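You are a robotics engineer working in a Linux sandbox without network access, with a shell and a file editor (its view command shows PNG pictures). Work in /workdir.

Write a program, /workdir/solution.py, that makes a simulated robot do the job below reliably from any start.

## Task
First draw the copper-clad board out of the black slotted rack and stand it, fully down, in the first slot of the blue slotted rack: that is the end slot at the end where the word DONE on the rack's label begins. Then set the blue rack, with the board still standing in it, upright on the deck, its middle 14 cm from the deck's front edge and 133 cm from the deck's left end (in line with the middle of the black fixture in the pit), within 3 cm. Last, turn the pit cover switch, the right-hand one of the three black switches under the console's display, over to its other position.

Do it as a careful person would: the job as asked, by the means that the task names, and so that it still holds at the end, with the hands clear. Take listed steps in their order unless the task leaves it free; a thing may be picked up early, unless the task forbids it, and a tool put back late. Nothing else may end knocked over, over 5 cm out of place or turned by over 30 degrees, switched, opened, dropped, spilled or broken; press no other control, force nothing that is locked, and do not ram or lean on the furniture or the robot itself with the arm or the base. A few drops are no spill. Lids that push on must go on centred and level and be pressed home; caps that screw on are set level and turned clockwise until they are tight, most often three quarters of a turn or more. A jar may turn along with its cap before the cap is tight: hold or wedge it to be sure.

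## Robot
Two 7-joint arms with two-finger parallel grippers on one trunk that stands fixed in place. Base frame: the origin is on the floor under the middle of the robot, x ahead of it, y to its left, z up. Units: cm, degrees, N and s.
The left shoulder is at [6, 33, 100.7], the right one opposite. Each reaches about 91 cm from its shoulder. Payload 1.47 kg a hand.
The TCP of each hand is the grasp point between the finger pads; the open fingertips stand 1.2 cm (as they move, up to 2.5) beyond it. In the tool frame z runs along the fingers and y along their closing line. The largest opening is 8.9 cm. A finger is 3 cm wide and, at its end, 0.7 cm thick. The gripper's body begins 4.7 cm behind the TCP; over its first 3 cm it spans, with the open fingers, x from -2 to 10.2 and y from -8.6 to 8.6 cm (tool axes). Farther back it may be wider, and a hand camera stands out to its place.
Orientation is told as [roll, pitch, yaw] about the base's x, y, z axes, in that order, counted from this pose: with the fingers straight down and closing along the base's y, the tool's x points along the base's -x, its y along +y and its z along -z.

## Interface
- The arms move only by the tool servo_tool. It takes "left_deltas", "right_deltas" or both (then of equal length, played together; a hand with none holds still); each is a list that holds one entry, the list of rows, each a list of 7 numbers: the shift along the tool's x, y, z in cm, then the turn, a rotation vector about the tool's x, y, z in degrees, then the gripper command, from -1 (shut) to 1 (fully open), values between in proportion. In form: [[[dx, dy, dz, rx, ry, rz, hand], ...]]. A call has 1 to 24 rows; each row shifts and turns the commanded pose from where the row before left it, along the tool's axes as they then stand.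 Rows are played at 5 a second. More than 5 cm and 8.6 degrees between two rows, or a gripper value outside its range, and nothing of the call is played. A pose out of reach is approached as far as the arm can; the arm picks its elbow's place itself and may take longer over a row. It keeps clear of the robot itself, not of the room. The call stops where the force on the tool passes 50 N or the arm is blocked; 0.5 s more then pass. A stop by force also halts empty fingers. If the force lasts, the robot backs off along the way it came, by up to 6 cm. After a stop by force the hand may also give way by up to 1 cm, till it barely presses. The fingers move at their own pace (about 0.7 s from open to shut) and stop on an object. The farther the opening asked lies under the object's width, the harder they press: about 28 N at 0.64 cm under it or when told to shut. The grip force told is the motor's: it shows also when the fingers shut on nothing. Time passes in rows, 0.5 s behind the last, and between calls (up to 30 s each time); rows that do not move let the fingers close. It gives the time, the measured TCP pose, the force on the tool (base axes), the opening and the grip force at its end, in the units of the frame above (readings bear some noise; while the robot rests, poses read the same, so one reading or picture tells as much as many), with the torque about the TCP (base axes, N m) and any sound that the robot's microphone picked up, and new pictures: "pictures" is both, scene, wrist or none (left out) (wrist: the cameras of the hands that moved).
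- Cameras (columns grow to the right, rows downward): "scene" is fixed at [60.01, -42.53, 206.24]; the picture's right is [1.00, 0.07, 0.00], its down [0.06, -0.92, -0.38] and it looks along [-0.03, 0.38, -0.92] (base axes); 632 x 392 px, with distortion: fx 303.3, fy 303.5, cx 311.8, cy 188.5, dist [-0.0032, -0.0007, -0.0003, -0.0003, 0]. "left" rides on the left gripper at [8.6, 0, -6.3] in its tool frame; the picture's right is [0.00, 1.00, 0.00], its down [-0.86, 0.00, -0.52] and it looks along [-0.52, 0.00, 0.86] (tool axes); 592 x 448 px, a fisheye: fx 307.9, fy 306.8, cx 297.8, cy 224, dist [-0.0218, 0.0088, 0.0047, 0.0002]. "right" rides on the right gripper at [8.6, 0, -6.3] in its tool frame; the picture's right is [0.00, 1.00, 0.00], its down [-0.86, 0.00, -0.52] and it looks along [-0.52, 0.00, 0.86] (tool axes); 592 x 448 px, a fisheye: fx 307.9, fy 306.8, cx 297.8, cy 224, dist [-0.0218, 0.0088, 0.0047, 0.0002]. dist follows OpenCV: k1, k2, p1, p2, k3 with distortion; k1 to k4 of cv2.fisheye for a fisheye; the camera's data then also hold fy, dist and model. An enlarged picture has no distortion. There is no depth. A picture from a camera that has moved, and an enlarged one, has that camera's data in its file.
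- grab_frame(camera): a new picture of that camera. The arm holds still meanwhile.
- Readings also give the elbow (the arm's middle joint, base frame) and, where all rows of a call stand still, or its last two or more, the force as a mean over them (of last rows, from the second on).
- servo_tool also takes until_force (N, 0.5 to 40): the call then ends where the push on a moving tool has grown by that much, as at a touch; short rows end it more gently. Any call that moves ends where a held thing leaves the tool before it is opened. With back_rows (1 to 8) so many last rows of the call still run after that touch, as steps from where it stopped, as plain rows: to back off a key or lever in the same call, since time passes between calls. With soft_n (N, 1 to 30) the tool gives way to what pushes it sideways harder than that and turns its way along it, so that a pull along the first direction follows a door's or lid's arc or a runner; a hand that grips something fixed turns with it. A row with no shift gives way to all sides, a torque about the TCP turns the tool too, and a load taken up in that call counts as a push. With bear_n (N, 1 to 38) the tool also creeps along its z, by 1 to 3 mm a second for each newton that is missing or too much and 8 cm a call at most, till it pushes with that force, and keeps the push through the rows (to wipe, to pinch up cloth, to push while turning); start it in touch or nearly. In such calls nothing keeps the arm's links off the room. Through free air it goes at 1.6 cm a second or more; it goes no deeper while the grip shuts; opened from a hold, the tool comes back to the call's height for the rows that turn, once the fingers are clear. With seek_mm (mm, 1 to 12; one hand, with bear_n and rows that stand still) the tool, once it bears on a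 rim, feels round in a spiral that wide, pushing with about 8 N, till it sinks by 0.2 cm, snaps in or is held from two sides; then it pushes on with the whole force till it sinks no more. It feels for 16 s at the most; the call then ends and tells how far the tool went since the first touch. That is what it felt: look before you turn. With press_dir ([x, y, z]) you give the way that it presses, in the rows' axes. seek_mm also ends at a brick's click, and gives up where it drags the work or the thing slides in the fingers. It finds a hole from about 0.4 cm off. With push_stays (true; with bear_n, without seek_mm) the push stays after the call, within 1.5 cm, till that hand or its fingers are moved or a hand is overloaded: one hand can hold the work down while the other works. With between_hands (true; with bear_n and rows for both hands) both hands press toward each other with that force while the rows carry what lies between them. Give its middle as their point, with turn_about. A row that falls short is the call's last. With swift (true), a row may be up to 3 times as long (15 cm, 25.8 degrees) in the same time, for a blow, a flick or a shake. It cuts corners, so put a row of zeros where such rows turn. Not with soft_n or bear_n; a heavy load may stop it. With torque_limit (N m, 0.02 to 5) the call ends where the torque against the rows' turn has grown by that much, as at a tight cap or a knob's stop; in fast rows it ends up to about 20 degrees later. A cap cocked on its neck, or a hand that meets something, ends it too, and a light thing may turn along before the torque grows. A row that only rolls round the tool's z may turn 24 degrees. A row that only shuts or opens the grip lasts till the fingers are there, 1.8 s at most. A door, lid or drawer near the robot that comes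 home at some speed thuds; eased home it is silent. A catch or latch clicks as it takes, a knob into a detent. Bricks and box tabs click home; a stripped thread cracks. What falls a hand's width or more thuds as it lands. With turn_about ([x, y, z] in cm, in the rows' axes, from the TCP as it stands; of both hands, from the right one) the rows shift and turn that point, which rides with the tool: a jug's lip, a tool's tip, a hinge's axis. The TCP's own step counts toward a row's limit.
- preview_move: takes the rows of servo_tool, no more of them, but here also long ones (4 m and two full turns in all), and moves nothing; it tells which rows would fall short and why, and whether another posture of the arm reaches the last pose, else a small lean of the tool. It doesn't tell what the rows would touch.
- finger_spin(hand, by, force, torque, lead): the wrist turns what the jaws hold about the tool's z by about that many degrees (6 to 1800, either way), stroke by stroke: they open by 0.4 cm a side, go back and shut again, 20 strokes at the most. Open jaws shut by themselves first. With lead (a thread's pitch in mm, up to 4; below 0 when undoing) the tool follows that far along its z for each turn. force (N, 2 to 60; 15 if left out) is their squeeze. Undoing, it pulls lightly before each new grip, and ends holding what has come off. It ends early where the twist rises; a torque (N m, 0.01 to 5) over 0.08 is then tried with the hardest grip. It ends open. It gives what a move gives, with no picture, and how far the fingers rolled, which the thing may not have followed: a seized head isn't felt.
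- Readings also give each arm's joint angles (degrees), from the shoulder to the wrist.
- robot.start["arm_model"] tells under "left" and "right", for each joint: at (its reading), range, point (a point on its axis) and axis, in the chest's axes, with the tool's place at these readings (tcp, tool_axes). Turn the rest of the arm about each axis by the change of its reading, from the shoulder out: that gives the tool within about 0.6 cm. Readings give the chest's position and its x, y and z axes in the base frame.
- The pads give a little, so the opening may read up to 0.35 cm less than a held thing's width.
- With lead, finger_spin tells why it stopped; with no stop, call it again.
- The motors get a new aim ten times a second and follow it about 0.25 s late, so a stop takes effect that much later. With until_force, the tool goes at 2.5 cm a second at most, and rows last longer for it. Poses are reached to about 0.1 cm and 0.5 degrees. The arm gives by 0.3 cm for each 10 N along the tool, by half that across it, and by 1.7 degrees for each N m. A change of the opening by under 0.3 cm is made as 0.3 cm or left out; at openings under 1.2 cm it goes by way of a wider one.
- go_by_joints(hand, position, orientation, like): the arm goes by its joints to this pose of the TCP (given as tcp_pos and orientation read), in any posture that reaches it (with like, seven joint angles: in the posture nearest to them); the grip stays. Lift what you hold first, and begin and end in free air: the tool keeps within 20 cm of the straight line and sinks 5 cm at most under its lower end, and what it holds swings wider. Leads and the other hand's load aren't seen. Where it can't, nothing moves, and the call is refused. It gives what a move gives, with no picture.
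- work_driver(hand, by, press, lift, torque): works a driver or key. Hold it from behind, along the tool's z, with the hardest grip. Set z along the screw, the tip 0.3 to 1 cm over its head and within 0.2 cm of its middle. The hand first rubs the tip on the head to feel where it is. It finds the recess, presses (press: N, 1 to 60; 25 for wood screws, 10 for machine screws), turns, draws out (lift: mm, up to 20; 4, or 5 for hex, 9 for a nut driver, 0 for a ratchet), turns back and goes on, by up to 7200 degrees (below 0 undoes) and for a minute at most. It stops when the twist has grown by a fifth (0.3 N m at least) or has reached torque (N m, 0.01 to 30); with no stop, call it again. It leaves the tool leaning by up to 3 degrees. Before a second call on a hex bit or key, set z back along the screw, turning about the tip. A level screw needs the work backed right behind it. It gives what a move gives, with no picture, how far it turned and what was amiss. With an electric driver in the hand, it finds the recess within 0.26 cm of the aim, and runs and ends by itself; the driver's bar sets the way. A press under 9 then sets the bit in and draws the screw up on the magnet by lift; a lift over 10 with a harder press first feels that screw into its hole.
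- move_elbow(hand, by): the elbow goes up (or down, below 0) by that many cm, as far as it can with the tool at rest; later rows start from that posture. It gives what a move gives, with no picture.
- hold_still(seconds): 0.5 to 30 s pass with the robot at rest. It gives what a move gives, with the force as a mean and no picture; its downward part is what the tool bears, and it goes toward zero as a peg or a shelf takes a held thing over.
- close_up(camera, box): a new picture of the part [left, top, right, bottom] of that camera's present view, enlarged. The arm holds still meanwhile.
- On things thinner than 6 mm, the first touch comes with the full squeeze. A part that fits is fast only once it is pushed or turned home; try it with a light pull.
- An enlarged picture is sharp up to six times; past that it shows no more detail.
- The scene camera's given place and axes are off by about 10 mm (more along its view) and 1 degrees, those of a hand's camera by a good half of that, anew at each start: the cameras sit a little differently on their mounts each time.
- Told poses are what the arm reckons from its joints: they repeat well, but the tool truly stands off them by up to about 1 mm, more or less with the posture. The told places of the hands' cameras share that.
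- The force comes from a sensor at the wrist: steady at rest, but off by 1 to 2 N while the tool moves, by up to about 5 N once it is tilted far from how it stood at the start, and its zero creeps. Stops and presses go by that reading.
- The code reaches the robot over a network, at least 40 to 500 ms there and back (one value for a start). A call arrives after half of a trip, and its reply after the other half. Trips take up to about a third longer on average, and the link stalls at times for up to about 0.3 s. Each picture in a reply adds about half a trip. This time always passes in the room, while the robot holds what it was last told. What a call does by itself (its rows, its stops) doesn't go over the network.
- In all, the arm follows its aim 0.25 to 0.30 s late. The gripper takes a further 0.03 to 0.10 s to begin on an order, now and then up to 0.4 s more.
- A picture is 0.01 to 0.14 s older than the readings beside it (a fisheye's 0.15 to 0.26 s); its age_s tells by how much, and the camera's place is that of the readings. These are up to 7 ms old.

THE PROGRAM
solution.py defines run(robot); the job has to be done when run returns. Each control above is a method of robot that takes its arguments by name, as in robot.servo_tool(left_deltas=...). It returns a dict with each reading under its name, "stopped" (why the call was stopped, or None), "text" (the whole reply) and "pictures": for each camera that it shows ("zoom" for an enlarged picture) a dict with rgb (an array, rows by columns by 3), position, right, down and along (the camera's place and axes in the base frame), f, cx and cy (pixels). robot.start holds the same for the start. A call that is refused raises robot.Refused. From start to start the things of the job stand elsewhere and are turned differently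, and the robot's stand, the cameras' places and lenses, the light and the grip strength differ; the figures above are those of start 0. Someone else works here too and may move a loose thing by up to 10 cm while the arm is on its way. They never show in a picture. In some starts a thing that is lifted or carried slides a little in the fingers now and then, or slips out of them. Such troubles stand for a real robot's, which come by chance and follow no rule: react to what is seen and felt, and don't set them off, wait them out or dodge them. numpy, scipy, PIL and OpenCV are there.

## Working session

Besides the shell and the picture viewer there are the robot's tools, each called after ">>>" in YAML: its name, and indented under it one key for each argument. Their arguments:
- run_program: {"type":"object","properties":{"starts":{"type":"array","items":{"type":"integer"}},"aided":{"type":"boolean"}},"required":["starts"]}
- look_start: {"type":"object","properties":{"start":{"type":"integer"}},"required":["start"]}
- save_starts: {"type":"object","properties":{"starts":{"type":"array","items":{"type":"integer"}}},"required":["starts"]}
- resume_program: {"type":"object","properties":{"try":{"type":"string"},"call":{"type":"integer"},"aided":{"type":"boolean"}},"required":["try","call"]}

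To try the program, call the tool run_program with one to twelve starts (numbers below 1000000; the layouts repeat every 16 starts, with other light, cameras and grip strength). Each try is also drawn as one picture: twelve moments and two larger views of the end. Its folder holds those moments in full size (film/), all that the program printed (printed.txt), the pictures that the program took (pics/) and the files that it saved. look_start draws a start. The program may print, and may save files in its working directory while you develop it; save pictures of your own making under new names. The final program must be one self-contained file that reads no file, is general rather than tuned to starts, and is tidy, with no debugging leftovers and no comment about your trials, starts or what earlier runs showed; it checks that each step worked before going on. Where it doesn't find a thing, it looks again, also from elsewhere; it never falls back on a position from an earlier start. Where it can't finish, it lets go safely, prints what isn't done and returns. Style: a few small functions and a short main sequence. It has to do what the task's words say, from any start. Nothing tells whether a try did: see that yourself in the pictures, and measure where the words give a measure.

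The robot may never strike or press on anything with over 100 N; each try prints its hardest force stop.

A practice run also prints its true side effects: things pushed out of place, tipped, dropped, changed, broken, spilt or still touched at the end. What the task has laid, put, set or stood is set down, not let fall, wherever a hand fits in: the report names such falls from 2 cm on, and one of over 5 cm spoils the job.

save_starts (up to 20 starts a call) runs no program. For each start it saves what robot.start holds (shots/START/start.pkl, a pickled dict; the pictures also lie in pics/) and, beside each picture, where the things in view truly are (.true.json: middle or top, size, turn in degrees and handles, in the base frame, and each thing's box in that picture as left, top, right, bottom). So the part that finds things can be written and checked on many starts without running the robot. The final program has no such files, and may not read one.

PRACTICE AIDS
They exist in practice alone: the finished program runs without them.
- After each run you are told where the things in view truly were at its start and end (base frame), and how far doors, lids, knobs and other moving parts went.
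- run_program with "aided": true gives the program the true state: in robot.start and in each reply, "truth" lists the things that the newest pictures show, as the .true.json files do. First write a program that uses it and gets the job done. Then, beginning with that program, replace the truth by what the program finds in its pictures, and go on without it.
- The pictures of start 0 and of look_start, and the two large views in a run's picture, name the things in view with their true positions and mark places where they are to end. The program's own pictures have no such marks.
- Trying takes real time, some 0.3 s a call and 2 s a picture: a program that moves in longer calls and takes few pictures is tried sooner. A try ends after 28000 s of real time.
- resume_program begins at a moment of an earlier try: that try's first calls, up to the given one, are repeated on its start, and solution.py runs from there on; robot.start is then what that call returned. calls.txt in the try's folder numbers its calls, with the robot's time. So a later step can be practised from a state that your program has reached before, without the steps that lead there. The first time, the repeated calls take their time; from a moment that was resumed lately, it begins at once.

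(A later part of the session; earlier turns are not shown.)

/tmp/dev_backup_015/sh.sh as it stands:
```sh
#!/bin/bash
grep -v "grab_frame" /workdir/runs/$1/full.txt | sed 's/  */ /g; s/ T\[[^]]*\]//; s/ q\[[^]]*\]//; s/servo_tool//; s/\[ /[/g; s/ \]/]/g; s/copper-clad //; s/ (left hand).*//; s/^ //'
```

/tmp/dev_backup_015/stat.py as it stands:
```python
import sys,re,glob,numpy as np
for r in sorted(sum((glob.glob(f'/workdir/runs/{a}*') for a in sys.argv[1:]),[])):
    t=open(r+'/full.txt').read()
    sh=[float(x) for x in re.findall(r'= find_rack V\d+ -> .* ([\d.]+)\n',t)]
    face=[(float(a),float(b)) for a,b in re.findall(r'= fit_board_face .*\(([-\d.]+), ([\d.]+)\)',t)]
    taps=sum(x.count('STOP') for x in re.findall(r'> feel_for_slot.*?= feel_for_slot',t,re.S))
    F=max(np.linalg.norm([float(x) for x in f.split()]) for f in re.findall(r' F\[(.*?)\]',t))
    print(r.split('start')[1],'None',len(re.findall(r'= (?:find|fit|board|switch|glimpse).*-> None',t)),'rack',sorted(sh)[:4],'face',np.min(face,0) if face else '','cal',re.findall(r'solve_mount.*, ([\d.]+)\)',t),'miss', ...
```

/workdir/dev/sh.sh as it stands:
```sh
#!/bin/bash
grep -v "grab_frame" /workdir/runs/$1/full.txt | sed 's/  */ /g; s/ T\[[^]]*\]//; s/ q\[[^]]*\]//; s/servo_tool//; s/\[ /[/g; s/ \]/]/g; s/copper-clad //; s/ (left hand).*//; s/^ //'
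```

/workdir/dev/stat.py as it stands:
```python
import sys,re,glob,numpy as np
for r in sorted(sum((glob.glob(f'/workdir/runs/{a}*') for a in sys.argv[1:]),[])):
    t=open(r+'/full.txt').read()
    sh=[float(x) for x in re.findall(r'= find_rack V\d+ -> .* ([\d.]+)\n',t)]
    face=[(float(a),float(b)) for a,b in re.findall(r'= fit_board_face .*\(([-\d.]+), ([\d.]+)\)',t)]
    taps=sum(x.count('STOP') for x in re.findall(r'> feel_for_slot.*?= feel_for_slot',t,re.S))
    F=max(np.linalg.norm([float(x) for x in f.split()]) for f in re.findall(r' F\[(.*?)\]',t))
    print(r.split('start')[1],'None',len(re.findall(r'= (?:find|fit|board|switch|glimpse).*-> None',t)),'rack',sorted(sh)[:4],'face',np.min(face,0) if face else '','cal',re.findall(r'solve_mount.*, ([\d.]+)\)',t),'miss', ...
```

>>> run_program:
  starts: [502,503,504,505,506,507,508,509,510,511,512,513]

```text
start 502: the program ran to its end; ended at 228 s after 110 calls; force stops 0; side effects: none; picture: runs/016_start502/film.png
truly, at the start (base frame, cm): copper-clad board middle [60.0, 23.6, 93.7], turned -90.0 degrees; first slot of the done rack top [57.1, -1.5, 86.7], turned -90.0 degrees; done rack middle [57.1, -9.0, 89.0], turned -90.0 degrees; front deck top [50.0, -30.0, 86.0], turned -90.0 degrees; first cover switch middle [85.7, 5.0, 105.0], turned to 0.0 degrees (shut 0.0, open 60.0)
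truly, at the end (base frame, cm): copper-clad board middle [50.1, -25.7, 93.7], turned 90.0 degrees; first slot of the done rack top [50.0, -25.5, 86.7], turned -90.0 degrees; done rack middle [50.0, -33.0, 89.0], turned -90.0 degrees; front deck top [50.0, -30.0, 86.0], turned -90.0 degrees; first cover switch middle [85.7, 5.0, 105.0], turned to 60.0 degrees (shut 0.0, open 60.0); first stop button middle [85.0, 4.5, 95.2], slid to 0.0 (shut 0.0, open 0.5); first vacuum switch middle [85.7, 15.0, 105.0], turned to 0.0 degrees (shut 0.0, open 60.0); first reset button middle [86.2, 11.0, 95.2], slid to -0.0 (shut 0.0, open 0.4); first start button middle [86.2, 17.0, 95.2], slid to -0.0 (shut 0.0, open 0.4); waiting rack middle [60.0, 16.0, 89.0], turned -90.0 degrees; first pattern switch middle [85.7, 25.0, 105.0], turned to 0.0 degrees (shut 0.0, open 60.0); first mains switch middle [85.7, 25.0, 95.2], turned to 90.0 degrees (shut 0.0, open 90.0); first pit shutter middle [77.0, -29.6, 85.7], slid to 19.98 (shut 20.0, open 0.0); first hood door middle [90.0, -32.6, 105.5], turned to 0.0 degrees (shut 0.0, open 110.0)
truly, parts that move: first cover switch turns from 0 (shut) to 60 (open) degrees: 0 at the start, 0 to 60 on the way, 60 at the end; first filter cupboard latch turns from 0 (shut) to 90 (open) degrees: 0 at the start, 0 to 0 on the way, 0 at the end; first supply cupboard latch turns from 0 (shut) to 90 (open) degrees: 0 at the start, 0 to 0 on the way, 0 at the end; first stop button slides from 0 (shut) to 5 (open) mm: 0 at the start, 0 to 0 on the way, 0 at the end; first vacuum switch turns from 0 (shut) to 60 (open) degrees: 0 at the start, 0 to 0 on the way, 0 at the end; first reset button slides from 0 (shut) to 4 (open) mm: -0 at the start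, -0 to -0 on the way, -0 at the end; first start button slides from 0 (shut) to 4 (open) mm: -0 at the start, -0 to -0 on the way, -0 at the end; first pattern switch turns from 0 (shut) to 60 (open) degrees: 0 at the start, 0 to 0 on the way, 0 at the end
The job is done.
{'n': 110, 'solve_mount': 2, 'take_board': 1, 'line_up': 1, 'draw_up': 1, 'carry_rack': 1, 'read_switch': 2} 36

start 503: the program ran to its end; ended at 222 s after 110 calls; force stops 0; side effects: none; picture: runs/016_start503/film.png
truly, at the start (base frame, cm): copper-clad board middle [60.0, 28.6, 93.7], turned -90.0 degrees; first slot of the done rack top [57.8, 6.1, 86.7], turned -90.0 degrees; done rack middle [57.8, -1.4, 89.0], turned -90.0 degrees; front deck top [50.0, -25.0, 86.0], turned -90.0 degrees; first cover switch middle [85.7, 10.0, 105.0], turned to 0.0 degrees (shut 0.0, open 60.0); waiting rack middle [60.0, 21.0, 89.0], turned -90.0 degrees
truly, at the end (base frame, cm): copper-clad board middle [50.4, -20.3, 93.7], turned -90.0 degrees; first slot of the done rack top [50.3, -20.5, 86.7], turned -90.0 degrees; done rack middle [50.3, -28.0, 89.0], turned -90.0 degrees; front deck top [50.0, -25.0, 86.0], turned -90.0 degrees; first cover switch middle [85.7, 10.0, 105.0], turned to 60.0 degrees (shut 0.0, open 60.0); first stop button middle [85.0, 9.5, 95.2], slid to 0.0 (shut 0.0, open 0.5); first vacuum switch middle [85.7, 20.0, 105.0], turned to 0.0 degrees (shut 0.0, open 60.0); first reset button middle [86.2, 16.0, 95.2], slid to -0.0 (shut 0.0, open 0.4); first start button middle [86.2, 22.0, 95.2], slid to -0.0 (shut 0.0, open 0.4); waiting rack middle [60.0, 21.0, 89.0], turned -90.0 degrees; first pattern switch middle [85.7, 30.0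, 105.0], turned to 0.0 degrees (shut 0.0, open 60.0); first mains switch middle [85.7, 30.0, 95.2], turned to 90.0 degrees (shut 0.0, open 90.0); first pit shutter middle [77.0, -24.6, 85.7], slid to 19.98 (shut 20.0, open 0.0); first hood door middle [90.0, -27.6, 105.5], turned to 0.0 degrees (shut 0.0, open 110.0); first chuck fixture middle [77.2, -28.3, 77.8], slid to 0.0 (shut 0.0, open 32.3)
truly, parts that move: first cover switch turns from 0 (shut) to 60 (open) degrees: 0 at the start, 0 to 60 on the way, 60 at the end; first filter cupboard latch turns from 0 (shut) to 90 (open) degrees: 0 at the start, 0 to 0 on the way, 0 at the end; first stop button slides from 0 (shut) to 5 (open) mm: 0 at the start, 0 to 0 on the way, 0 at the end; first supply cupboard latch turns from 0 (shut) to 90 (open) degrees: 0 at the start, 0 to 0 on the way, 0 at the end; first vacuum switch turns from 0 (shut) to 60 (open) degrees: 0 at the start, 0 to 0 on the way, 0 at the end; first reset button slides from 0 (shut) to 4 (open) mm: -0 at the start, -0 to -0 on the way, -0 at the end; first start button slides from 0 (shut) to 4 (open) mm: -0 at the start, -0 to -0 on the way, -0 at the end; first pattern switch turns from 0 (shut) to 60 (open) degrees: 0 at the start, 0 to 0 on the way, 0 at the end
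The job is done.
{'n': 110, 'solve_mount': 2, 'take_board': 1, 'line_up': 1, 'draw_up': 1, 'carry_rack': 1, 'read_switch': 2} 36

start 504: the program ran to its end; ended at 222 s after 116 calls; force stops 0; side effects: none; picture: runs/016_start504/film.png
truly, at the start (base frame, cm): copper-clad board middle [55.0, 18.6, 93.7], turned -90.0 degrees; first slot of the done rack top [51.3, -3.0, 86.7], turned -90.0 degrees; done rack middle [51.3, -10.5, 89.0], turned -90.0 degrees; front deck top [45.0, -35.0, 86.0], turned -90.0 degrees; first cover switch middle [80.7, 0.0, 105.0], turned to 0.0 degrees (shut 0.0, open 60.0); waiting rack middle [55.0, 11.0, 89.0], turned -90.0 degrees
truly, at the end (base frame, cm): copper-clad board middle [45.5, -30.3, 93.7], turned -90.0 degrees; first slot of the done rack top [45.5, -30.4, 86.7], turned -90.0 degrees; done rack middle [45.5, -37.9, 89.0], turned -90.0 degrees; front deck top [45.0, -35.0, 86.0], turned -90.0 degrees; first cover switch middle [80.7, 0.0, 105.0], turned to 60.0 degrees (shut 0.0, open 60.0); first stop button middle [80.0, -0.5, 95.2], slid to 0.0 (shut 0.0, open 0.5); first vacuum switch middle [80.7, 10.0, 105.0], turned to 0.0 degrees (shut 0.0, open 60.0); first reset button middle [81.2, 6.0, 95.2], slid to -0.0 (shut 0.0, open 0.4); first start button middle [81.2, 12.0, 95.2], slid to -0.0 (shut 0.0, open 0.4); waiting rack middle [55.0, 11.0, 89.0], turned -90.0 degrees; first pattern switch middle [80.7, 20.0, 105.0], turned to 0.0 degrees (shut 0.0, open 60.0); first mains switch middle [80.7, 20.0, 95.2], turned to 90.0 degrees (shut 0.0, open 90.0); first pit shutter middle [72.0, -34.6, 85.7], slid to 19.98 (shut 20.0, open 0.0); first hood door middle [85.1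, -37.6, 105.5], turned to 0.0 degrees (shut 0.0, open 110.0); first chuck fixture middle [72.2, -38.3, 77.8], slid to 0.0 (shut 0.0, open 32.3)
truly, parts that move: first cover switch turns from 0 (shut) to 60 (open) degrees: 0 at the start, 0 to 60 on the way, 60 at the end; first filter cupboard latch turns from 0 (shut) to 90 (open) degrees: 0 at the start, 0 to 0 on the way, 0 at the end; first pattern switch turns from 0 (shut) to 60 (open) degrees: 0 at the start, 0 to 0 on the way, 0 at the end; first vacuum switch turns from 0 (shut) to 60 (open) degrees: 0 at the start, 0 to 0 on the way, 0 at the end; first supply cupboard latch turns from 0 (shut) to 90 (open) degrees: 0 at the start, 0 to 0 on the way, 0 at the end; first stop button slides from 0 (shut) to 5 (open) mm: 0 at the start, 0 to 0 on the way, 0 at the end; first reset button slides from 0 (shut) to 4 (open) mm: -0 at the start, -0 to -0 on the way, -0 at the end; first start button slides from 0 (shut) to 4 (open) mm: -0 at the start, -0 to -0 on the way, -0 at the end
The job is done.
{'n': 116, 'solve_mount': 2, 'take_board': 1, 'line_up': 1, 'draw_up': 1, 'carry_rack': 1, 'read_switch': 2} 36

start 505: the program ran to its end; ended at 229 s after 118 calls; force stops 0; side effects: none; picture: runs/016_start505/film.png
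truly, at the start (base frame, cm): copper-clad board middle [60.0, 23.6, 93.7], turned -90.0 degrees; first slot of the done rack top [55.4, -0.4, 86.7], turned -90.0 degrees; done rack middle [55.4, -7.9, 89.0], turned -90.0 degrees; front deck top [50.0, -30.0, 86.0], turned -90.0 degrees; first cover switch middle [85.7, 5.0, 105.0], turned to 0.0 degrees (shut 0.0, open 60.0); waiting rack middle [60.0, 16.0, 89.0], turned -90.0 degrees
truly, at the end (base frame, cm): copper-clad board middle [50.3, -25.7, 93.7], turned -90.0 degrees; first slot of the done rack top [50.2, -25.8, 86.7], turned -90.0 degrees; done rack middle [50.1, -33.3, 89.0], turned -90.0 degrees; front deck top [50.0, -30.0, 86.0], turned -90.0 degrees; first cover switch middle [85.7, 5.0, 105.0], turned to 60.0 degrees (shut 0.0, open 60.0); first stop button middle [85.0, 4.5, 95.2], slid to 0.0 (shut 0.0, open 0.5); first vacuum switch middle [85.7, 15.0, 105.0], turned to 0.0 degrees (shut 0.0, open 60.0); first reset button middle [86.2, 11.0, 95.2], slid to -0.0 (shut 0.0, open 0.4); first start button middle [86.2, 17.0, 95.2], slid to -0.0 (shut 0.0, open 0.4); waiting rack middle [60.0, 16.0, 89.0], turned -90.0 degrees; first pattern switch middle [85.7, 25.0, 105.0], turned to 0.0 degrees (shut 0.0, open 60.0); first mains switch middle [85.7, 25.0, 95.2], turned to 90.0 degrees (shut 0.0, open 90.0); first pit shutter middle [77.0, -29.6, 85.7], slid to 19.98 (shut 20.0, open 0.0); first hood door middle [90.0, -32.6, 105.5], turned to 0.0 degrees (shut 0.0, open 110.0); first chuck fixture middle [77.2, -33.3, 77.8], slid to 0.0 (shut 0.0, open 32.3)
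truly, parts that move: first cover switch turns from 0 (shut) to 60 (open) degrees: 0 at the start, 0 to 60 on the way, 60 at the end; first filter cupboard latch turns from 0 (shut) to 90 (open) degrees: 0 at the start, 0 to 0 on the way, 0 at the end; first supply cupboard latch turns from 0 (shut) to 90 (open) degrees: 0 at the start, 0 to 0 on the way, 0 at the end; first vacuum switch turns from 0 (shut) to 60 (open) degrees: 0 at the start, 0 to 0 on the way, 0 at the end; first stop button slides from 0 (shut) to 5 (open) mm: 0 at the start, 0 to 0 on the way, 0 at the end; first reset button slides from 0 (shut) to 4 (open) mm: -0 at the start, -0 to -0 on the way, -0 at the end; first start button slides from 0 (shut) to 4 (open) mm: -0 at the start, -0 to -0 on the way, -0 at the end; first pattern switch turns from 0 (shut) to 60 (open) degrees: 0 at the start, 0 to 0 on the way, 0 at the end
The job is done.
{'n': 118, 'solve_mount': 2, 'take_board': 1, 'line_up': 1, 'draw_up': 1, 'carry_rack': 2, 'read_switch': 2} 37

start 506: the program ran to its end; ended at 234 s after 117 calls; force stops 0; side effects: none; picture: runs/016_start506/film.png
truly, at the start (base frame, cm): copper-clad board middle [60.0, 18.6, 93.7], turned -90.0 degrees; first slot of the done rack top [55.7, -12.2, 86.7], turned -90.0 degrees; done rack middle [55.7, -19.7, 89.0], turned -90.0 degrees; front deck top [50.0, -35.0, 86.0], turned -90.0 degrees; first cover switch middle [85.7, 0.0, 105.0], turned to 0.0 degrees (shut 0.0, open 60.0); waiting rack middle [60.0, 11.0, 89.0], turned -90.0 degrees; first supply cupboard latch middle [39.3, -10.0, 79.1], turned to 0.0 degrees (shut 0.0, open 90.0)
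truly, at the end (base frame, cm): copper-clad board middle [50.5, -30.8, 93.7], turned 90.0 degrees; first slot of the done rack top [50.2, -30.7, 86.7], turned -90.0 degrees; done rack middle [50.3, -38.2, 89.0], turned -90.0 degrees; front deck top [50.0, -35.0, 86.0], turned -90.0 degrees; first cover switch middle [85.7, 0.0, 105.0], turned to 60.0 degrees (shut 0.0, open 60.0); first stop button middle [85.0, -0.5, 95.2], slid to 0.0 (shut 0.0, open 0.5); first vacuum switch middle [85.7, 10.0, 105.0], turned to 0.0 degrees (shut 0.0, open 60.0); first reset button middle [86.2, 6.0, 95.2], slid to -0.0 (shut 0.0, open 0.4); first start button middle [86.2, 12.0, 95.2], slid to -0.0 (shut 0.0, open 0.4); waiting rack middle [60.0, 11.0, 89.0], turned -90.0 degrees; first pattern switch middle [85.7, 20.0, 105.0], turned to 0.0 degrees (shut 0.0, open 60.0); first mains switch middle [85.7, 20.0, 95.2], turned to 90.0 degrees (shut 0.0, open 90.0); first pit shutter middle [77.0, -34.6, 85.7], slid to 19.98 (shut 20.0, open 0.0); first hood door middle [90.0, -37.6, 105.5], turned to 0.0 degrees (shut 0.0, open 110.0); first chuck fixture middle [77.2, -38.3, 77.8], slid to 0.0 (shut 0.0, open 32.3)
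truly, parts that move: first cover switch turns from 0 (shut) to 60 (open) degrees: 0 at the start, 0 to 60 on the way, 60 at the end; first supply cupboard latch turns from 0 (shut) to 90 (open) degrees: 0 at the start, 0 to 0 on the way, 0 at the end; first filter cupboard latch turns from 0 (shut) to 90 (open) degrees: 0 at the start, 0 to 0 on the way, 0 at the end; first stop button slides from 0 (shut) to 5 (open) mm: 0 at the start, 0 to 0 on the way, 0 at the end; first vacuum switch turns from 0 (shut) to 60 (open) degrees: 0 at the start, 0 to 0 on the way, 0 at the end; first reset button slides from 0 (shut) to 4 (open) mm: -0 at the start, -0 to -0 on the way, -0 at the end; first chuck fixture slides from 0 (shut) to 323 (open) mm: 0 at the start, 0 to 0 on the way, 0 at the end; first hood door turns from 0 (shut) to 110 (open) degrees: 0 at the start, 0 to 0 on the way, 0 at the end
The job is done.
{'n': 117, 'solve_mount': 2, 'take_board': 1, 'line_up': 1, 'draw_up': 1, 'carry_rack': 1, 'read_switch': 2} 37

start 507: the program ran to its end; ended at 255 s after 108 calls; force stops 0; side effects: none; picture: runs/016_start507/film.png
truly, at the start (base frame, cm): copper-clad board middle [55.0, 18.6, 93.7], turned -90.0 degrees; first slot of the done rack top [52.7, -12.1, 86.7], turned -90.0 degrees; done rack middle [52.7, -19.6, 89.0], turned -90.0 degrees; front deck top [45.0, -35.0, 86.0], turned -90.0 degrees; first cover switch middle [80.7, 0.0, 105.0], turned to 0.0 degrees (shut 0.0, open 60.0); first supply cupboard latch middle [34.3, -10.0, 79.1], turned to 0.0 degrees (shut 0.0, open 90.0)
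truly, at the end (base frame, cm): copper-clad board middle [45.4, -30.8, 93.7], turned 90.0 degrees; first slot of the done rack top [45.3, -30.7, 86.7], turned -90.0 degrees; done rack middle [45.3, -38.2, 89.0], turned -90.0 degrees; front deck top [45.0, -35.0, 86.0], turned -90.0 degrees; first cover switch middle [80.7, 0.0, 105.0], turned to 59.9 degrees (shut 0.0, open 60.0); first stop button middle [80.0, -0.5, 95.2], slid to 0.0 (shut 0.0, open 0.5); first vacuum switch middle [80.7, 10.0, 105.0], turned to 0.0 degrees (shut 0.0, open 60.0); first reset button middle [81.2, 6.0, 95.2], slid to -0.0 (shut 0.0, open 0.4); first start button middle [81.2, 12.0, 95.2], slid to -0.0 (shut 0.0, open 0.4); waiting rack middle [55.0, 11.0, 89.0], turned -90.0 degrees; first pattern switch middle [80.7, 20.0, 105.0], turned to 0.0 degrees (shut 0.0, open 60.0); first mains switch middle [80.7, 20.0, 95.2], turned to 90.0 degrees (shut 0.0, open 90.0); first pit shutter middle [72.0, -34.6, 85.7], slid to 19.98 (shut 20.0, open 0.0); first hood door middle [85.1, -37.6, 105.5], turned to 0.0 degrees (shut 0.0, open 110.0); first chuck fixture middle [72.2, -38.3, 77.8], slid to 0.0 (shut 0.0, open 32.3)
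truly, parts that move: first cover switch turns from 0 (shut) to 60 (open) degrees: 0 at the start, 0 to 59.9 on the way, 59.9 at the end; first supply cupboard latch turns from 0 (shut) to 90 (open) degrees: 0 at the start, 0 to 0 on the way, 0 at the end; first filter cupboard latch turns from 0 (shut) to 90 (open) degrees: 0 at the start, 0 to 0 on the way, 0 at the end; first vacuum switch turns from 0 (shut) to 60 (open) degrees: 0 at the start, 0 to 0 on the way, 0 at the end; first pattern switch turns from 0 (shut) to 60 (open) degrees: 0 at the start, 0 to 0 on the way, 0 at the end; first stop button slides from 0 (shut) to 5 (open) mm: 0 at the start, 0 to 0 on the way, 0 at the end; first reset button slides from 0 (shut) to 4 (open) mm: -0 at the start, -0 to -0 on the way, -0 at the end; first chuck fixture slides from 0 (shut) to 323 (open) mm: 0 at the start, 0 to 0 on the way, 0 at the end
The job is done.
{'n': 108, 'solve_mount': 2, 'take_board': 1, 'line_up': 1, 'draw_up': 1, 'carry_rack': 1, 'read_switch': 2} 36

start 508: the program ran to its end; ended at 217 s after 107 calls; force stops 0; side effects: none; picture: runs/016_start508/film.png
truly, at the start (base frame, cm): copper-clad board middle [55.0, 28.6, 93.7], turned -90.0 degrees; first slot of the done rack top [51.9, 6.2, 86.7], turned -90.0 degrees; done rack middle [51.9, -1.3, 89.0], turned -90.0 degrees; front deck top [45.0, -25.0, 86.0], turned -90.0 degrees; first cover switch middle [80.7, 10.0, 105.0], turned to 0.0 degrees (shut 0.0, open 60.0); waiting rack middle [55.0, 21.0, 89.0], turned -90.0 degrees; first supply cupboard latch middle [34.3, 0.0, 79.1], turned to 0.0 degrees (shut 0.0, open 90.0)
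truly, at the end (base frame, cm): copper-clad board middle [45.5, -20.1, 93.7], turned -90.0 degrees; first slot of the done rack top [45.4, -20.2, 86.7], turned -90.0 degrees; done rack middle [45.4, -27.7, 89.0], turned -90.0 degrees; front deck top [45.0, -25.0, 86.0], turned -90.0 degrees; first cover switch middle [80.7, 10.0, 105.0], turned to 60.0 degrees (shut 0.0, open 60.0); first stop button middle [80.0, 9.5, 95.2], slid to 0.0 (shut 0.0, open 0.5); first vacuum switch middle [80.7, 20.0, 105.0], turned to 0.0 degrees (shut 0.0, open 60.0); first reset button middle [81.2, 16.0, 95.2], slid to -0.0 (shut 0.0, open 0.4); first start button middle [81.2, 22.0, 95.2], slid to -0.0 (shut 0.0, open 0.4); waiting rack middle [55.0, 21.0, 89.0], turned -90.0 degrees; first pattern switch middle [80.7, 30.0, 105.0], turned to 0.0 degrees (shut 0.0, open 60.0); first mains switch middle [80.7, 30.0, 95.2], turned to 90.0 degrees (shut 0.0, open 90.0); first pit shutter middle [72.0, -24.6, 85.7], slid to 19.98 (shut 20.0, open 0.0); first hood door middle [85.0, -27.6, 105.5], turned to 0.0 degrees (shut 0.0, open 110.0); first chuck fixture middle [72.2, -28.3, 77.8], slid to 0.0 (shut 0.0, open 32.3)
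truly, parts that move: first cover switch turns from 0 (shut) to 60 (open) degrees: 0 at the start, 0 to 60 on the way, 60 at the end; first supply cupboard latch turns from 0 (shut) to 90 (open) degrees: 0 at the start, 0 to 0 on the way, 0 at the end; first filter cupboard latch turns from 0 (shut) to 90 (open) degrees: 0 at the start, 0 to 0 on the way, 0 at the end; first vacuum switch turns from 0 (shut) to 60 (open) degrees: 0 at the start, 0 to 0 on the way, 0 at the end; first pattern switch turns from 0 (shut) to 60 (open) degrees: 0 at the start, 0 to 0 on the way, 0 at the end; first stop button slides from 0 (shut) to 5 (open) mm: 0 at the start, 0 to 0 on the way, 0 at the end; first reset button slides from 0 (shut) to 4 (open) mm: -0 at the start, -0 to -0 on the way, -0 at the end; first start button slides from 0 (shut) to 4 (open) mm: -0 at the start, -0 to -0 on the way, -0 at the end
The job is done.
{'n': 107, 'solve_mount': 2, 'take_board': 1, 'line_up': 1, 'draw_up': 1, 'carry_rack': 1, 'read_switch': 2} 36

start 509: the program ran to its end; ended at 231 s after 117 calls; force stops 0; side effects: none; picture: runs/016_start509/film.png
truly, at the start (base frame, cm): copper-clad board middle [60.0, 23.6, 93.7], turned -90.0 degrees; first slot of the done rack top [55.7, 1.8, 86.7], turned -90.0 degrees; done rack middle [55.7, -5.7, 89.0], turned -90.0 degrees; front deck top [50.0, -30.0, 86.0], turned -90.0 degrees; first cover switch middle [85.7, 5.0, 105.0], turned to 0.0 degrees (shut 0.0, open 60.0); waiting rack middle [60.0, 16.0, 89.0], turned -90.0 degrees
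truly, at the end (base frame, cm): copper-clad board middle [50.5, -25.5, 93.7], turned -90.0 degrees; first slot of the done rack top [50.4, -25.7, 86.7], turned -90.0 degrees; done rack middle [50.4, -33.2, 89.0], turned -90.0 degrees; front deck top [50.0, -30.0, 86.0], turned -90.0 degrees; first cover switch middle [85.7, 5.0, 105.0], turned to 60.0 degrees (shut 0.0, open 60.0); first stop button middle [85.0, 4.5, 95.2], slid to 0.0 (shut 0.0, open 0.5); first vacuum switch middle [85.7, 15.0, 105.0], turned to 0.0 degrees (shut 0.0, open 60.0); first reset button middle [86.2, 11.0, 95.2], slid to -0.0 (shut 0.0, open 0.4); first start button middle [86.2, 17.0, 95.2], slid to -0.0 (shut 0.0, open 0.4); waiting rack middle [60.0, 16.0, 89.0], turned -90.0 degrees; first pattern switch middle [85.7, 25.0, 105.0], turned to 0.0 degrees (shut 0.0, open 60.0); first mains switch middle [85.7, 25.0, 95.2], turned to 90.0 degrees (shut 0.0, open 90.0); first pit shutter middle [77.0, -29.6, 85.7], slid to 19.98 (shut 20.0, open 0.0); first hood door middle [90.0, -32.6, 105.5], turned to 0.0 degrees (shut 0.0, open 110.0); first chuck fixture middle [77.2, -33.3, 77.8], slid to 0.0 (shut 0.0, open 32.3)
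truly, parts that move: first cover switch turns from 0 (shut) to 60 (open) degrees: 0 at the start, 0 to 60 on the way, 60 at the end; first filter cupboard latch turns from 0 (shut) to 90 (open) degrees: 0 at the start, 0 to 0 on the way, 0 at the end; first supply cupboard latch turns from 0 (shut) to 90 (open) degrees: 0 at the start, 0 to 0 on the way, 0 at the end; first stop button slides from 0 (shut) to 5 (open) mm: 0 at the start, 0 to 0 on the way, 0 at the end; first vacuum switch turns from 0 (shut) to 60 (open) degrees: 0 at the start, 0 to 0 on the way, 0 at the end; first reset button slides from 0 (shut) to 4 (open) mm: -0 at the start, -0 to -0 on the way, -0 at the end; first start button slides from 0 (shut) to 4 (open) mm: -0 at the start, -0 to -0 on the way, -0 at the end; first pattern switch turns from 0 (shut) to 60 (open) degrees: 0 at the start, 0 to 0 on the way, 0 at the end
The job is done.
{'n': 117, 'solve_mount': 2, 'take_board': 1, 'line_up': 1, 'draw_up': 1, 'carry_rack': 2, 'read_switch': 2} 37

start 510: the program ran to its end; ended at 212 s after 109 calls; force stops 0; side effects: none; picture: runs/016_start510/film.png
truly, at the start (base frame, cm): copper-clad board middle [60.0, 23.6, 93.7], turned -90.0 degrees; first slot of the done rack top [54.3, -9.7, 86.7], turned -90.0 degrees; done rack middle [54.3, -17.2, 89.0], turned -90.0 degrees; front deck top [50.0, -30.0, 86.0], turned -90.0 degrees; first cover switch middle [85.7, 5.0, 105.0], turned to 0.0 degrees (shut 0.0, open 60.0); waiting rack middle [60.0, 16.0, 89.0], turned -90.0 degrees
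truly, at the end (base frame, cm): copper-clad board middle [50.2, -25.7, 93.7], turned -90.0 degrees; first slot of the done rack top [50.2, -25.8, 86.7], turned -90.0 degrees; done rack middle [50.2, -33.3, 89.0], turned -90.0 degrees; front deck top [50.0, -30.0, 86.0], turned -90.0 degrees; first cover switch middle [85.7, 5.0, 105.0], turned to 60.0 degrees (shut 0.0, open 60.0); first stop button middle [85.0, 4.5, 95.2], slid to 0.0 (shut 0.0, open 0.5); first vacuum switch middle [85.7, 15.0, 105.0], turned to 0.0 degrees (shut 0.0, open 60.0); first reset button middle [86.2, 11.0, 95.2], slid to -0.0 (shut 0.0, open 0.4); first start button middle [86.2, 17.0, 95.2], slid to -0.0 (shut 0.0, open 0.4); waiting rack middle [60.0, 15.9, 89.0], turned -90.0 degrees; first pattern switch middle [85.7, 25.0, 105.0], turned to 0.0 degrees (shut 0.0, open 60.0); first mains switch middle [85.7, 25.0, 95.2], turned to 90.0 degrees (shut 0.0, open 90.0); first pit shutter middle [77.0, -29.6, 85.7], slid to 19.98 (shut 20.0, open 0.0); first hood door middle [90.0, -32.6, 105.5], turned to 0.0 degrees (shut 0.0, open 110.0); first chuck fixture middle [77.2, -33.3, 77.8], slid to 0.0 (shut 0.0, open 32.3)
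truly, parts that move: first cover switch turns from 0 (shut) to 60 (open) degrees: 0 at the start, 0 to 60 on the way, 60 at the end; first filter cupboard latch turns from 0 (shut) to 90 (open) degrees: 0 at the start, 0 to 0 on the way, 0 at the end; first supply cupboard latch turns from 0 (shut) to 90 (open) degrees: 0 at the start, 0 to 0 on the way, 0 at the end; first stop button slides from 0 (shut) to 5 (open) mm: 0 at the start, 0 to 0 on the way, 0 at the end; first chuck fixture slides from 0 (shut) to 323 (open) mm: 0 at the start, 0 to 0 on the way, 0 at the end; first hood door turns from 0 (shut) to 110 (open) degrees: 0 at the start, 0 to 0 on the way, 0 at the end; first reset button slides from 0 (shut) to 4 (open) mm: -0 at the start, -0 to -0 on the way, -0 at the end; first vacuum switch turns from 0 (shut) to 60 (open) degrees: 0 at the start, 0 to 0 on the way, 0 at the end
The job is done.
{'n': 109, 'solve_mount': 2, 'take_board': 1, 'line_up': 1, 'draw_up': 1, 'carry_rack': 1, 'read_switch': 2} 38

start 511: the program ran to its end; ended at 215 s after 110 calls; force stops 0; side effects: none; picture: runs/016_start511/film.png
truly, at the start (base frame, cm): copper-clad board middle [60.0, 18.6, 93.7], turned -90.0 degrees; first slot of the done rack top [56.7, -6.4, 86.7], turned -90.0 degrees; done rack middle [56.7, -13.9, 89.0], turned -90.0 degrees; front deck top [50.0, -35.0, 86.0], turned -90.0 degrees; first cover switch middle [85.7, 0.0, 105.0], turned to 0.0 degrees (shut 0.0, open 60.0)
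truly, at the end (base frame, cm): copper-clad board middle [50.4, -30.6, 93.7], turned 90.0 degrees; first slot of the done rack top [50.4, -30.5, 86.7], turned -90.0 degrees; done rack middle [50.4, -38.0, 89.0], turned -90.0 degrees; front deck top [50.0, -35.0, 86.0], turned -90.0 degrees; first cover switch middle [85.7, 0.0, 105.0], turned to 60.0 degrees (shut 0.0, open 60.0); first stop button middle [85.0, -0.5, 95.2], slid to 0.0 (shut 0.0, open 0.5); first vacuum switch middle [85.7, 10.0, 105.0], turned to 0.0 degrees (shut 0.0, open 60.0); first reset button middle [86.2, 6.0, 95.2], slid to -0.0 (shut 0.0, open 0.4); first start button middle [86.2, 12.0, 95.2], slid to -0.0 (shut 0.0, open 0.4); waiting rack middle [60.0, 11.0, 89.0], turned -90.0 degrees; first pattern switch middle [85.7, 20.0, 105.0], turned to 0.0 degrees (shut 0.0, open 60.0); first mains switch middle [85.7, 20.0, 95.2], turned to 90.0 degrees (shut 0.0, open 90.0); first pit shutter middle [77.0, -34.6, 85.7], slid to 19.98 (shut 20.0, open 0.0); first hood door middle [90.1, -37.6, 105.5], turned to 0.0 degrees (shut 0.0, open 110.0); first chuck fixture middle [77.2, -38.3, 77.8], slid to 0.0 (shut 0.0, open 32.3)
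truly, parts that move: first cover switch turns from 0 (shut) to 60 (open) degrees: 0 at the start, 0 to 60 on the way, 60 at the end; first filter cupboard latch turns from 0 (shut) to 90 (open) degrees: 0 at the start, 0 to 0 on the way, 0 at the end; first supply cupboard latch turns from 0 (shut) to 90 (open) degrees: 0 at the start, 0 to 0 on the way, 0 at the end; first stop button slides from 0 (shut) to 5 (open) mm: 0 at the start, 0 to 0 on the way, 0 at the end; first vacuum switch turns from 0 (shut) to 60 (open) degrees: 0 at the start, 0 to 0 on the way, 0 at the end; first reset button slides from 0 (shut) to 4 (open) mm: -0 at the start, -0 to -0 on the way, -0 at the end; first start button slides from 0 (shut) to 4 (open) mm: -0 at the start, -0 to -0 on the way, -0 at the end; first chuck fixture slides from 0 (shut) to 323 (open) mm: 0 at the start, 0 to 0 on the way, 0 at the end
The job is done.
{'n': 110, 'solve_mount': 2, 'take_board': 1, 'line_up': 1, 'draw_up': 1, 'carry_rack': 1, 'read_switch': 2} 37

start 512: the program ran to its end; ended at 224 s after 105 calls; force stops 0; side effects: none; picture: runs/016_start512/film.png
truly, at the start (base frame, cm): copper-clad board middle [65.0, 23.6, 93.7], turned -90.0 degrees; first slot of the done rack top [60.5, 0.2, 86.7], turned -90.0 degrees; done rack middle [60.5, -7.3, 89.0], turned -90.0 degrees; front deck top [55.0, -30.0, 86.0], turned -90.0 degrees; first cover switch middle [90.7, 5.0, 105.0], turned to 0.0 degrees (shut 0.0, open 60.0)
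truly, at the end (base frame, cm): copper-clad board middle [55.3, -25.3, 93.7], turned -91.0 degrees; first slot of the done rack top [55.4, -25.4, 86.7], turned -91.0 degrees; done rack middle [55.3, -32.9, 89.0], turned -91.0 degrees; front deck top [55.0, -30.0, 86.0], turned -90.0 degrees; first cover switch middle [90.7, 5.0, 105.0], turned to 59.9 degrees (shut 0.0, open 60.0); first stop button middle [90.0, 4.5, 95.2], slid to 0.0 (shut 0.0, open 0.5); first vacuum switch middle [90.7, 15.0, 105.0], turned to 0.0 degrees (shut 0.0, open 60.0); first reset button middle [91.2, 11.0, 95.2], slid to -0.0 (shut 0.0, open 0.4); first start button middle [91.2, 17.0, 95.2], slid to -0.0 (shut 0.0, open 0.4); waiting rack middle [65.0, 16.0, 89.0], turned -90.0 degrees; first pattern switch middle [90.7, 25.0, 105.0], turned to 0.0 degrees (shut 0.0, open 60.0); first mains switch middle [90.7, 25.0, 95.2], turned to 90.0 degrees (shut 0.0, open 90.0); first pit shutter middle [82.0, -29.6, 85.7], slid to 19.98 (shut 20.0, open 0.0); first hood door middle [95.0, -32.6, 105.5], turned to 0.0 degrees (shut 0.0, open 110.0); first chuck fixture middle [82.2, -33.3, 77.8], slid to 0.0 (shut 0.0, open 32.3)
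truly, parts that move: first cover switch turns from 0 (shut) to 60 (open) degrees: 0 at the start, 0 to 59.9 on the way, 59.9 at the end; first filter cupboard latch turns from 0 (shut) to 90 (open) degrees: 0 at the start, 0 to 0 on the way, 0 at the end; first supply cupboard latch turns from 0 (shut) to 90 (open) degrees: 0 at the start, 0 to 0 on the way, 0 at the end; first vacuum switch turns from 0 (shut) to 60 (open) degrees: 0 at the start, 0 to 0 on the way, 0 at the end; first stop button slides from 0 (shut) to 5 (open) mm: 0 at the start, 0 to 0 on the way, 0 at the end; first reset button slides from 0 (shut) to 4 (open) mm: -0 at the start, -0 to -0 on the way, -0 at the end; first start button slides from 0 (shut) to 4 (open) mm: -0 at the start, -0 to -0 on the way, -0 at the end; first pattern switch turns from 0 (shut) to 60 (open) degrees: 0 at the start, 0 to 0 on the way, 0 at the end
The job is done.
{'n': 105, 'solve_mount': 2, 'take_board': 1, 'line_up': 1, 'draw_up': 1, 'carry_rack': 1, 'read_switch': 2} 36

start 513: the program ran to its end; ended at 231 s after 109 calls; force stops 0; side effects: none; picture: runs/016_start513/film.png
truly, at the start (base frame, cm): copper-clad board middle [60.0, 23.6, 93.7], turned -90.0 degrees; first slot of the done rack top [56.2, -3.9, 86.7], turned -90.0 degrees; done rack middle [56.2, -11.4, 89.0], turned -90.0 degrees; front deck top [50.0, -30.0, 86.0], turned -90.0 degrees; first cover switch middle [85.7, 5.0, 105.0], turned to 0.0 degrees (shut 0.0, open 60.0)
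truly, at the end (base frame, cm): copper-clad board middle [50.2, -25.6, 93.7], turned 89.0 degrees; first slot of the done rack top [50.2, -25.4, 86.7], turned -91.0 degrees; done rack middle [50.1, -32.9, 89.0], turned -91.0 degrees; front deck top [50.0, -30.0, 86.0], turned -90.0 degrees; first cover switch middle [85.7, 5.0, 105.0], turned to 60.0 degrees (shut 0.0, open 60.0); first stop button middle [85.0, 4.5, 95.2], slid to 0.0 (shut 0.0, open 0.5); first vacuum switch middle [85.7, 15.0, 105.0], turned to 0.0 degrees (shut 0.0, open 60.0); first reset button middle [86.2, 11.0, 95.2], slid to -0.0 (shut 0.0, open 0.4); first start button middle [86.2, 17.0, 95.2], slid to -0.0 (shut 0.0, open 0.4); waiting rack middle [60.0, 16.0, 89.0], turned -90.0 degrees; first pattern switch middle [85.7, 25.0, 105.0], turned to 0.0 degrees (shut 0.0, open 60.0); first mains switch middle [85.7, 25.0, 95.2], turned to 90.0 degrees (shut 0.0, open 90.0); first pit shutter middle [77.0, -29.6, 85.7], slid to 19.98 (shut 20.0, open 0.0); first hood door middle [90.0, -32.6, 105.5], turned to 0.0 degrees (shut 0.0, open 110.0); first chuck fixture middle [77.2, -33.3, 77.8], slid to 0.0 (shut 0.0, open 32.3)
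truly, parts that move: first cover switch turns from 0 (shut) to 60 (open) degrees: 0 at the start, 0 to 60 on the way, 60 at the end; first filter cupboard latch turns from 0 (shut) to 90 (open) degrees: 0 at the start, 0 to 0 on the way, 0 at the end; first supply cupboard latch turns from 0 (shut) to 90 (open) degrees: 0 at the start, 0 to 0 on the way, 0 at the end; first stop button slides from 0 (shut) to 5 (open) mm: 0 at the start, 0 to 0 on the way, 0 at the end; first vacuum switch turns from 0 (shut) to 60 (open) degrees: 0 at the start, 0 to 0 on the way, 0 at the end; first reset button slides from 0 (shut) to 4 (open) mm: -0 at the start, -0 to -0 on the way, -0 at the end; first chuck fixture slides from 0 (shut) to 323 (open) mm: 0 at the start, 0 to 0 on the way, 0 at the end; first hood door turns from 0 (shut) to 110 (open) degrees: 0 at the start, 0 to 0 on the way, 0 at the end
The job is done.
{'n': 109, 'solve_mount': 2, 'take_board': 1, 'line_up': 1, 'draw_up': 1, 'carry_rack': 1, 'read_switch': 2} 37
```

```bash
cd /workdir && python3 dev/stat.py 016; for r in runs/016_*; do echo $r $(grep -E "= (search_blue_rack|calibrate|move_board)" $r/full.txt | sed 's/.*P\[//; s/  */ /g' | awk '{printf "(%s %s) ", $1,$2}'); done; dev/sh.sh 016_start505 | sed -n '/> place_rack/,/= place_rack/p' | cut -c1-210; dev/sh.sh 016_start507 | sed -n '/= read_switch/,/> read_switch/p' | cut -c1-210
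```

```text
502 None 0 rack [0.785, 0.786, 0.915, 0.928] face [0.17  0.766] cal ['0.179', '0.208'] miss 1 stops 2 F7 reach 0
503 None 0 rack [0.769, 0.819, 0.941, 0.946] face [0.175 0.781] cal ['0.222', '0.366'] miss 0 stops 2 F7 reach 0
504 None 0 rack [0.764, 0.773, 0.921, 0.933] face [0.182 0.797] cal ['0.268', '0.334'] miss 1 stops 2 F7 reach 0
505 None 0 rack [0.794, 0.81, 0.893, 0.921] face [0.175 0.781] cal ['0.222', '0.370'] miss 0 stops 3 F6 reach 0
506 None 0 rack [0.808, 0.869, 0.894, 0.93] face [0.185 0.812] cal ['0.182', '0.312'] miss 0 stops 2 F7 reach 0
507 None 0 rack [0.789, 0.896, 0.901, 0.911] face [0.178 0.781] cal ['0.186', '0.403'] miss 0 stops 1 F7 reach 0
508 None 0 rack [0.783, 0.925, 0.935, 0.94] face [0.184 0.797] cal ['0.190', '0.271'] miss 0 stops 1 F7 reach 0
509 None 0 rack [0.785, 0.845, 0.907, 0.951] face [0.163 0.688] cal ['0.199', '0.255'] miss 0 stops 3 F7 reach 0
510 None 0 rack [0.792, 0.815, 0.902, 0.936] face [0.171 0.797] cal ['0.209', '0.243'] miss 0 stops 2 F7 reach 0
511 None 0 rack [0.781, 0.856, 0.943, 0.95] face [0.185 0.797] cal ['0.244', '0.271'] miss 0 stops 1 F7 reach 0
512 None 0 rack [0.79, 0.895, 0.929, 0.93] face [0.16  0.781] cal ['0.211', '0.300'] miss 0 stops 2 F7 reach 0
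513 None 0 rack [0.784, 0.839, 0.917, 0.921] face [0.203 0.766] cal ['0.282', '0.302'] miss 0 stops 2 F7 reach 0
runs/016_start502 (56.92 -9.35) (56.92 -9.02) (57.12 -9.03) (56.86 -9.03)
runs/016_start503 (57.51 -1.31) (57.8 -1.32) (57.86 -1.49) (57.82 -1.32)
runs/016_start504 (51.26 -11.43) (51.14 -10.59) (51.33 -10.44) (51.14 -10.62)
runs/016_start505 (55.49 -7.34) (55.21 -7.9) (55.36 -7.87) (55.16 -7.89)
runs/016_start506 (54.88 -19.28) (55.64 -19.74) (55.67 -19.67) (55.64 -19.73)
runs/016_start507 (52.85 -19.1) (52.8 -19.66) (52.6 -19.53) (52.81 -19.66)
runs/016_start508 (51.32 -0.87) (51.87 -1.37) (51.87 -1.3) (51.87 -1.4)
runs/016_start509 (55.56 -5.73) (55.6 -5.64) (55.71 -5.7) (55.6 -5.67)
runs/016_start510 (54.29 -17.48) (54.31 -17.26) (54.23 -17.21) (54.3 -17.27)
runs/016_start511 (56.62 -13.81) (56.67 -13.87) (56.72 -13.9) (56.68 -13.93)
runs/016_start512 (60.27 -6.29) (60.51 -7.29) (60.4 -7.41) (60.49 -7.3)
runs/016_start513 (56.21 -11.75) (56.25 -11.46) (56.12 -11.34) (56.23 -11.44)
> place_rack
#64  right t=133.2 [49.17 -10.92 107.7] [-0.1 0.3 90.] F[-0.2 -0.3 0.5] w6.67 
= find_rack V23 -> P[55.35 -7.88 86.18 0. 0. 0.04] 0.992
> carry_rack
#66  right t=136.3 [46.81 -7.45 102.69] [-0.1 0.3 90.] F[-0.1 -0.3 0.4] w6.67 
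#67  right t=141.8 [46.85 -7.46 91.14] [0. 0.3 90.] F[0.1 -0.1 0.4] w6.67 5
#68  right t=143.4 [46.8 -7.53 89.73] [-0.1 0.3 90.] F[-0.1 -0.1 0.7] w6.67 5
#69  right t=144.8 [46.8 -7.53 89.74] [-0.2 0.2 90.] F[-0.6 -0.3 0.4] w3.47 
#70  right t=146.6 [46.69 -7.55 91.22] [0.1 0.4 89.9] F[-0.1 -0.3 -6.4] w3.47 
#71  right t=149.0 [43.62 -7.41 91.34] [-0.4 0.3 89.9] F[-1.4 0.5 1.7] w3.69 4 STOP stopped in row 9 (right hand): the force on the tool changed by as much as was asked; the commanded pose now lies on the row's
#72  right t=150.3 [43.63 -7.46 91.3] [-0.4 0.2 89.9] F[-0.2 -0.8 0.2] w3.47 8 STOP stopped in row 4 (right hand): the force on the tool changed by as much as was asked; the commanded pose now lies on the row's
#73  right t=151.5 [43.63 -7.46 91.3] [-0.4 0.2 89.8] F[0.2 -0.2 0.6] w6.67 
#74  right t=153.8 [43.67 -7.46 99.31] [-0.4 0.2 89.8] F[0. -0.2 0.4] w6.67 
= carry_rack -> P[52.14 -7.94 86.18 0. 0. -0.1] 
#75  right t=155.4 [46.22 -10.93 108.1] [0.1 0.1 89.8] F[0. -0.1 0.6] w6.67 
= find_rack V24 -> P[52.1 -7.75 86.17 0. 0. -0.04] 0.983
> carry_rack
#77  right t=158.2 [43.64 -7.21 102.84] [0.3 0.1 89.9] F[0.1 -0.3 0.9] w6.67 
#78  right t=163.7 [43.63 -7.26 91.31] [0.4 0.1 89.9] F[0.1 -0.1 0.7] w6.67 5
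#79  right t=165.3 [43.59 -7.27 89.86] [0.3 0.1 89.9] F[0.1 -0.2 0.6] w6.67 5
#80  right t=166.8 [43.58 -7.29 89.88] [0.2 0.1 89.9] F[0.3 -0.2 0.8] w3.47 
#81  right t=168.6 [43.53 -7.27 91.4] [0.6 0.2 89.8] F[-0.2 -0.3 -6.] w3.47 
#82  right t=170.4 [41.69 -7.21 91.35] [0.6 0.2 89.8] F[0. -0.4 -6.2] w3.47 4
#83  right t=176.0 [41.64 -19.26 91.39] [0.6 0.2 89.8] F[-0.1 -0.3 -6.2] w3.47 4
#84  right t=181.4 [41.61 -31.23 91.39] [0.6 0.2 89.8] F[0. -0.1 -6.1] w3.47 4
#85  right t=183.0 [41.59 -32.67 91.39] [0.6 0.2 89.8] F[-0.2 -0.2 -6.] w3.47 4
#86  right t=185.7 [41.56 -32.75 89.92] [-0.6 0.1 89.8] F[-0.4 -0.2 -3.1] w3.47 8
#87  right t=187.1 [41.6 -32.73 89.83] [0.4 -0.1 89.8] F[-0.4 -0.1 0.7] w6.67 
#88  right t=189.3 [41.67 -32.73 97.87] [0.4 -0.1 89.8] F[-0.1 -0.4 0.8] w6.67 
= carry_rack -> P[50.08 -33.06 86.17 0. 0. -0.2] 
#89  right t=191.2 [44.18 -36.2 108.24] [0.4 -0.1 89.8] F[-0.1 -0.3 0.4] w6.67 
= find_rack V25 -> P[50.08 -33.26 86.16 0. 0. -0.11] 0.989
> board_stands
#91  right t=194.8 [50.2 -45.77 112.96] [0.1 -34.8 90.] F[0. -0.5 0.9] w6.67 
> sight_board
#92  right t=196.0 [50.18 -45.76 112.97] [0. -34.8 90.] F[0.1 -0.6 1.1] w6.67 
= fit_board_face V26 -> P[50.3 -25.77 93.95 0. -0.22 -0.11] (0.190, 0.781)
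= sight_board -> P[50.3 -25.77 93.95 0. -0.22 -0.11] 
= board_stands -> True 
= place_rack -> None 
= read_switch -> (P[79.16 -0.08 104.9 0. 0. 0.1], -30.180) 
#92  left t=221.9 [73.11 -0.11 104.9] [63.2 55.8 -121.5] F[0.6 0.9 0.] w2.77 
#93  left t=225.6 [77.96 -0.09 105.] [63.2 55.8 -121.5] F[0.5 0.7 -0.3] w2.77 6
#94  left t=227.1 [77.95 -0.13 104.89] [63.2 55.8 -121.1] F[0.7 0.7 -0.2] w2.77 
#95  left t=228.6 [77.96 -0.02 104.86] [63.6 55.8 -120.9] F[0.9 0.7 -0.2] w2.77 
#96  left t=230.2 [78.01 -0.1 104.95] [63.6 55.8 -120.9] F[0.9 0.7 -0.4] w2.77 
#97  left t=231.8 [78. -0.1 104.95] [63.6 55.8 -120.9] F[0.7 0.9 -0.3] w1.22 
#98  left t=233.3 [78. -0.1 104.94] [63.6 55.9 -121.] F[0.8 0.9 -0.3] w0.83 
#99  left t=239.4 [78. -0.1 104.94] [63.5 55.9 -121.] F[0.7 1. -0.2] w0.83 
#100  left t=243.9 [78.05 0.06 104.98] [-63.8 56. 121.1] F[0.9 3.6 0.3] w0.83 heard: click
#101  left t=245.4 [77.97 -0.12 104.9] [-62.9 56.1 121.8] F[0.7 0.7 -0.2] w2.84 
#102  left t=247.7 [70.99 -0.18 104.92] [-62.9 56.1 121.8] F[0.5 0.7 -0.6] w2.84 
> read_switch
= read_switch -> (P[79.12 -0.06 104.94 0. 0. 0.1], 29.876) 
= turn_switch -> None 
```

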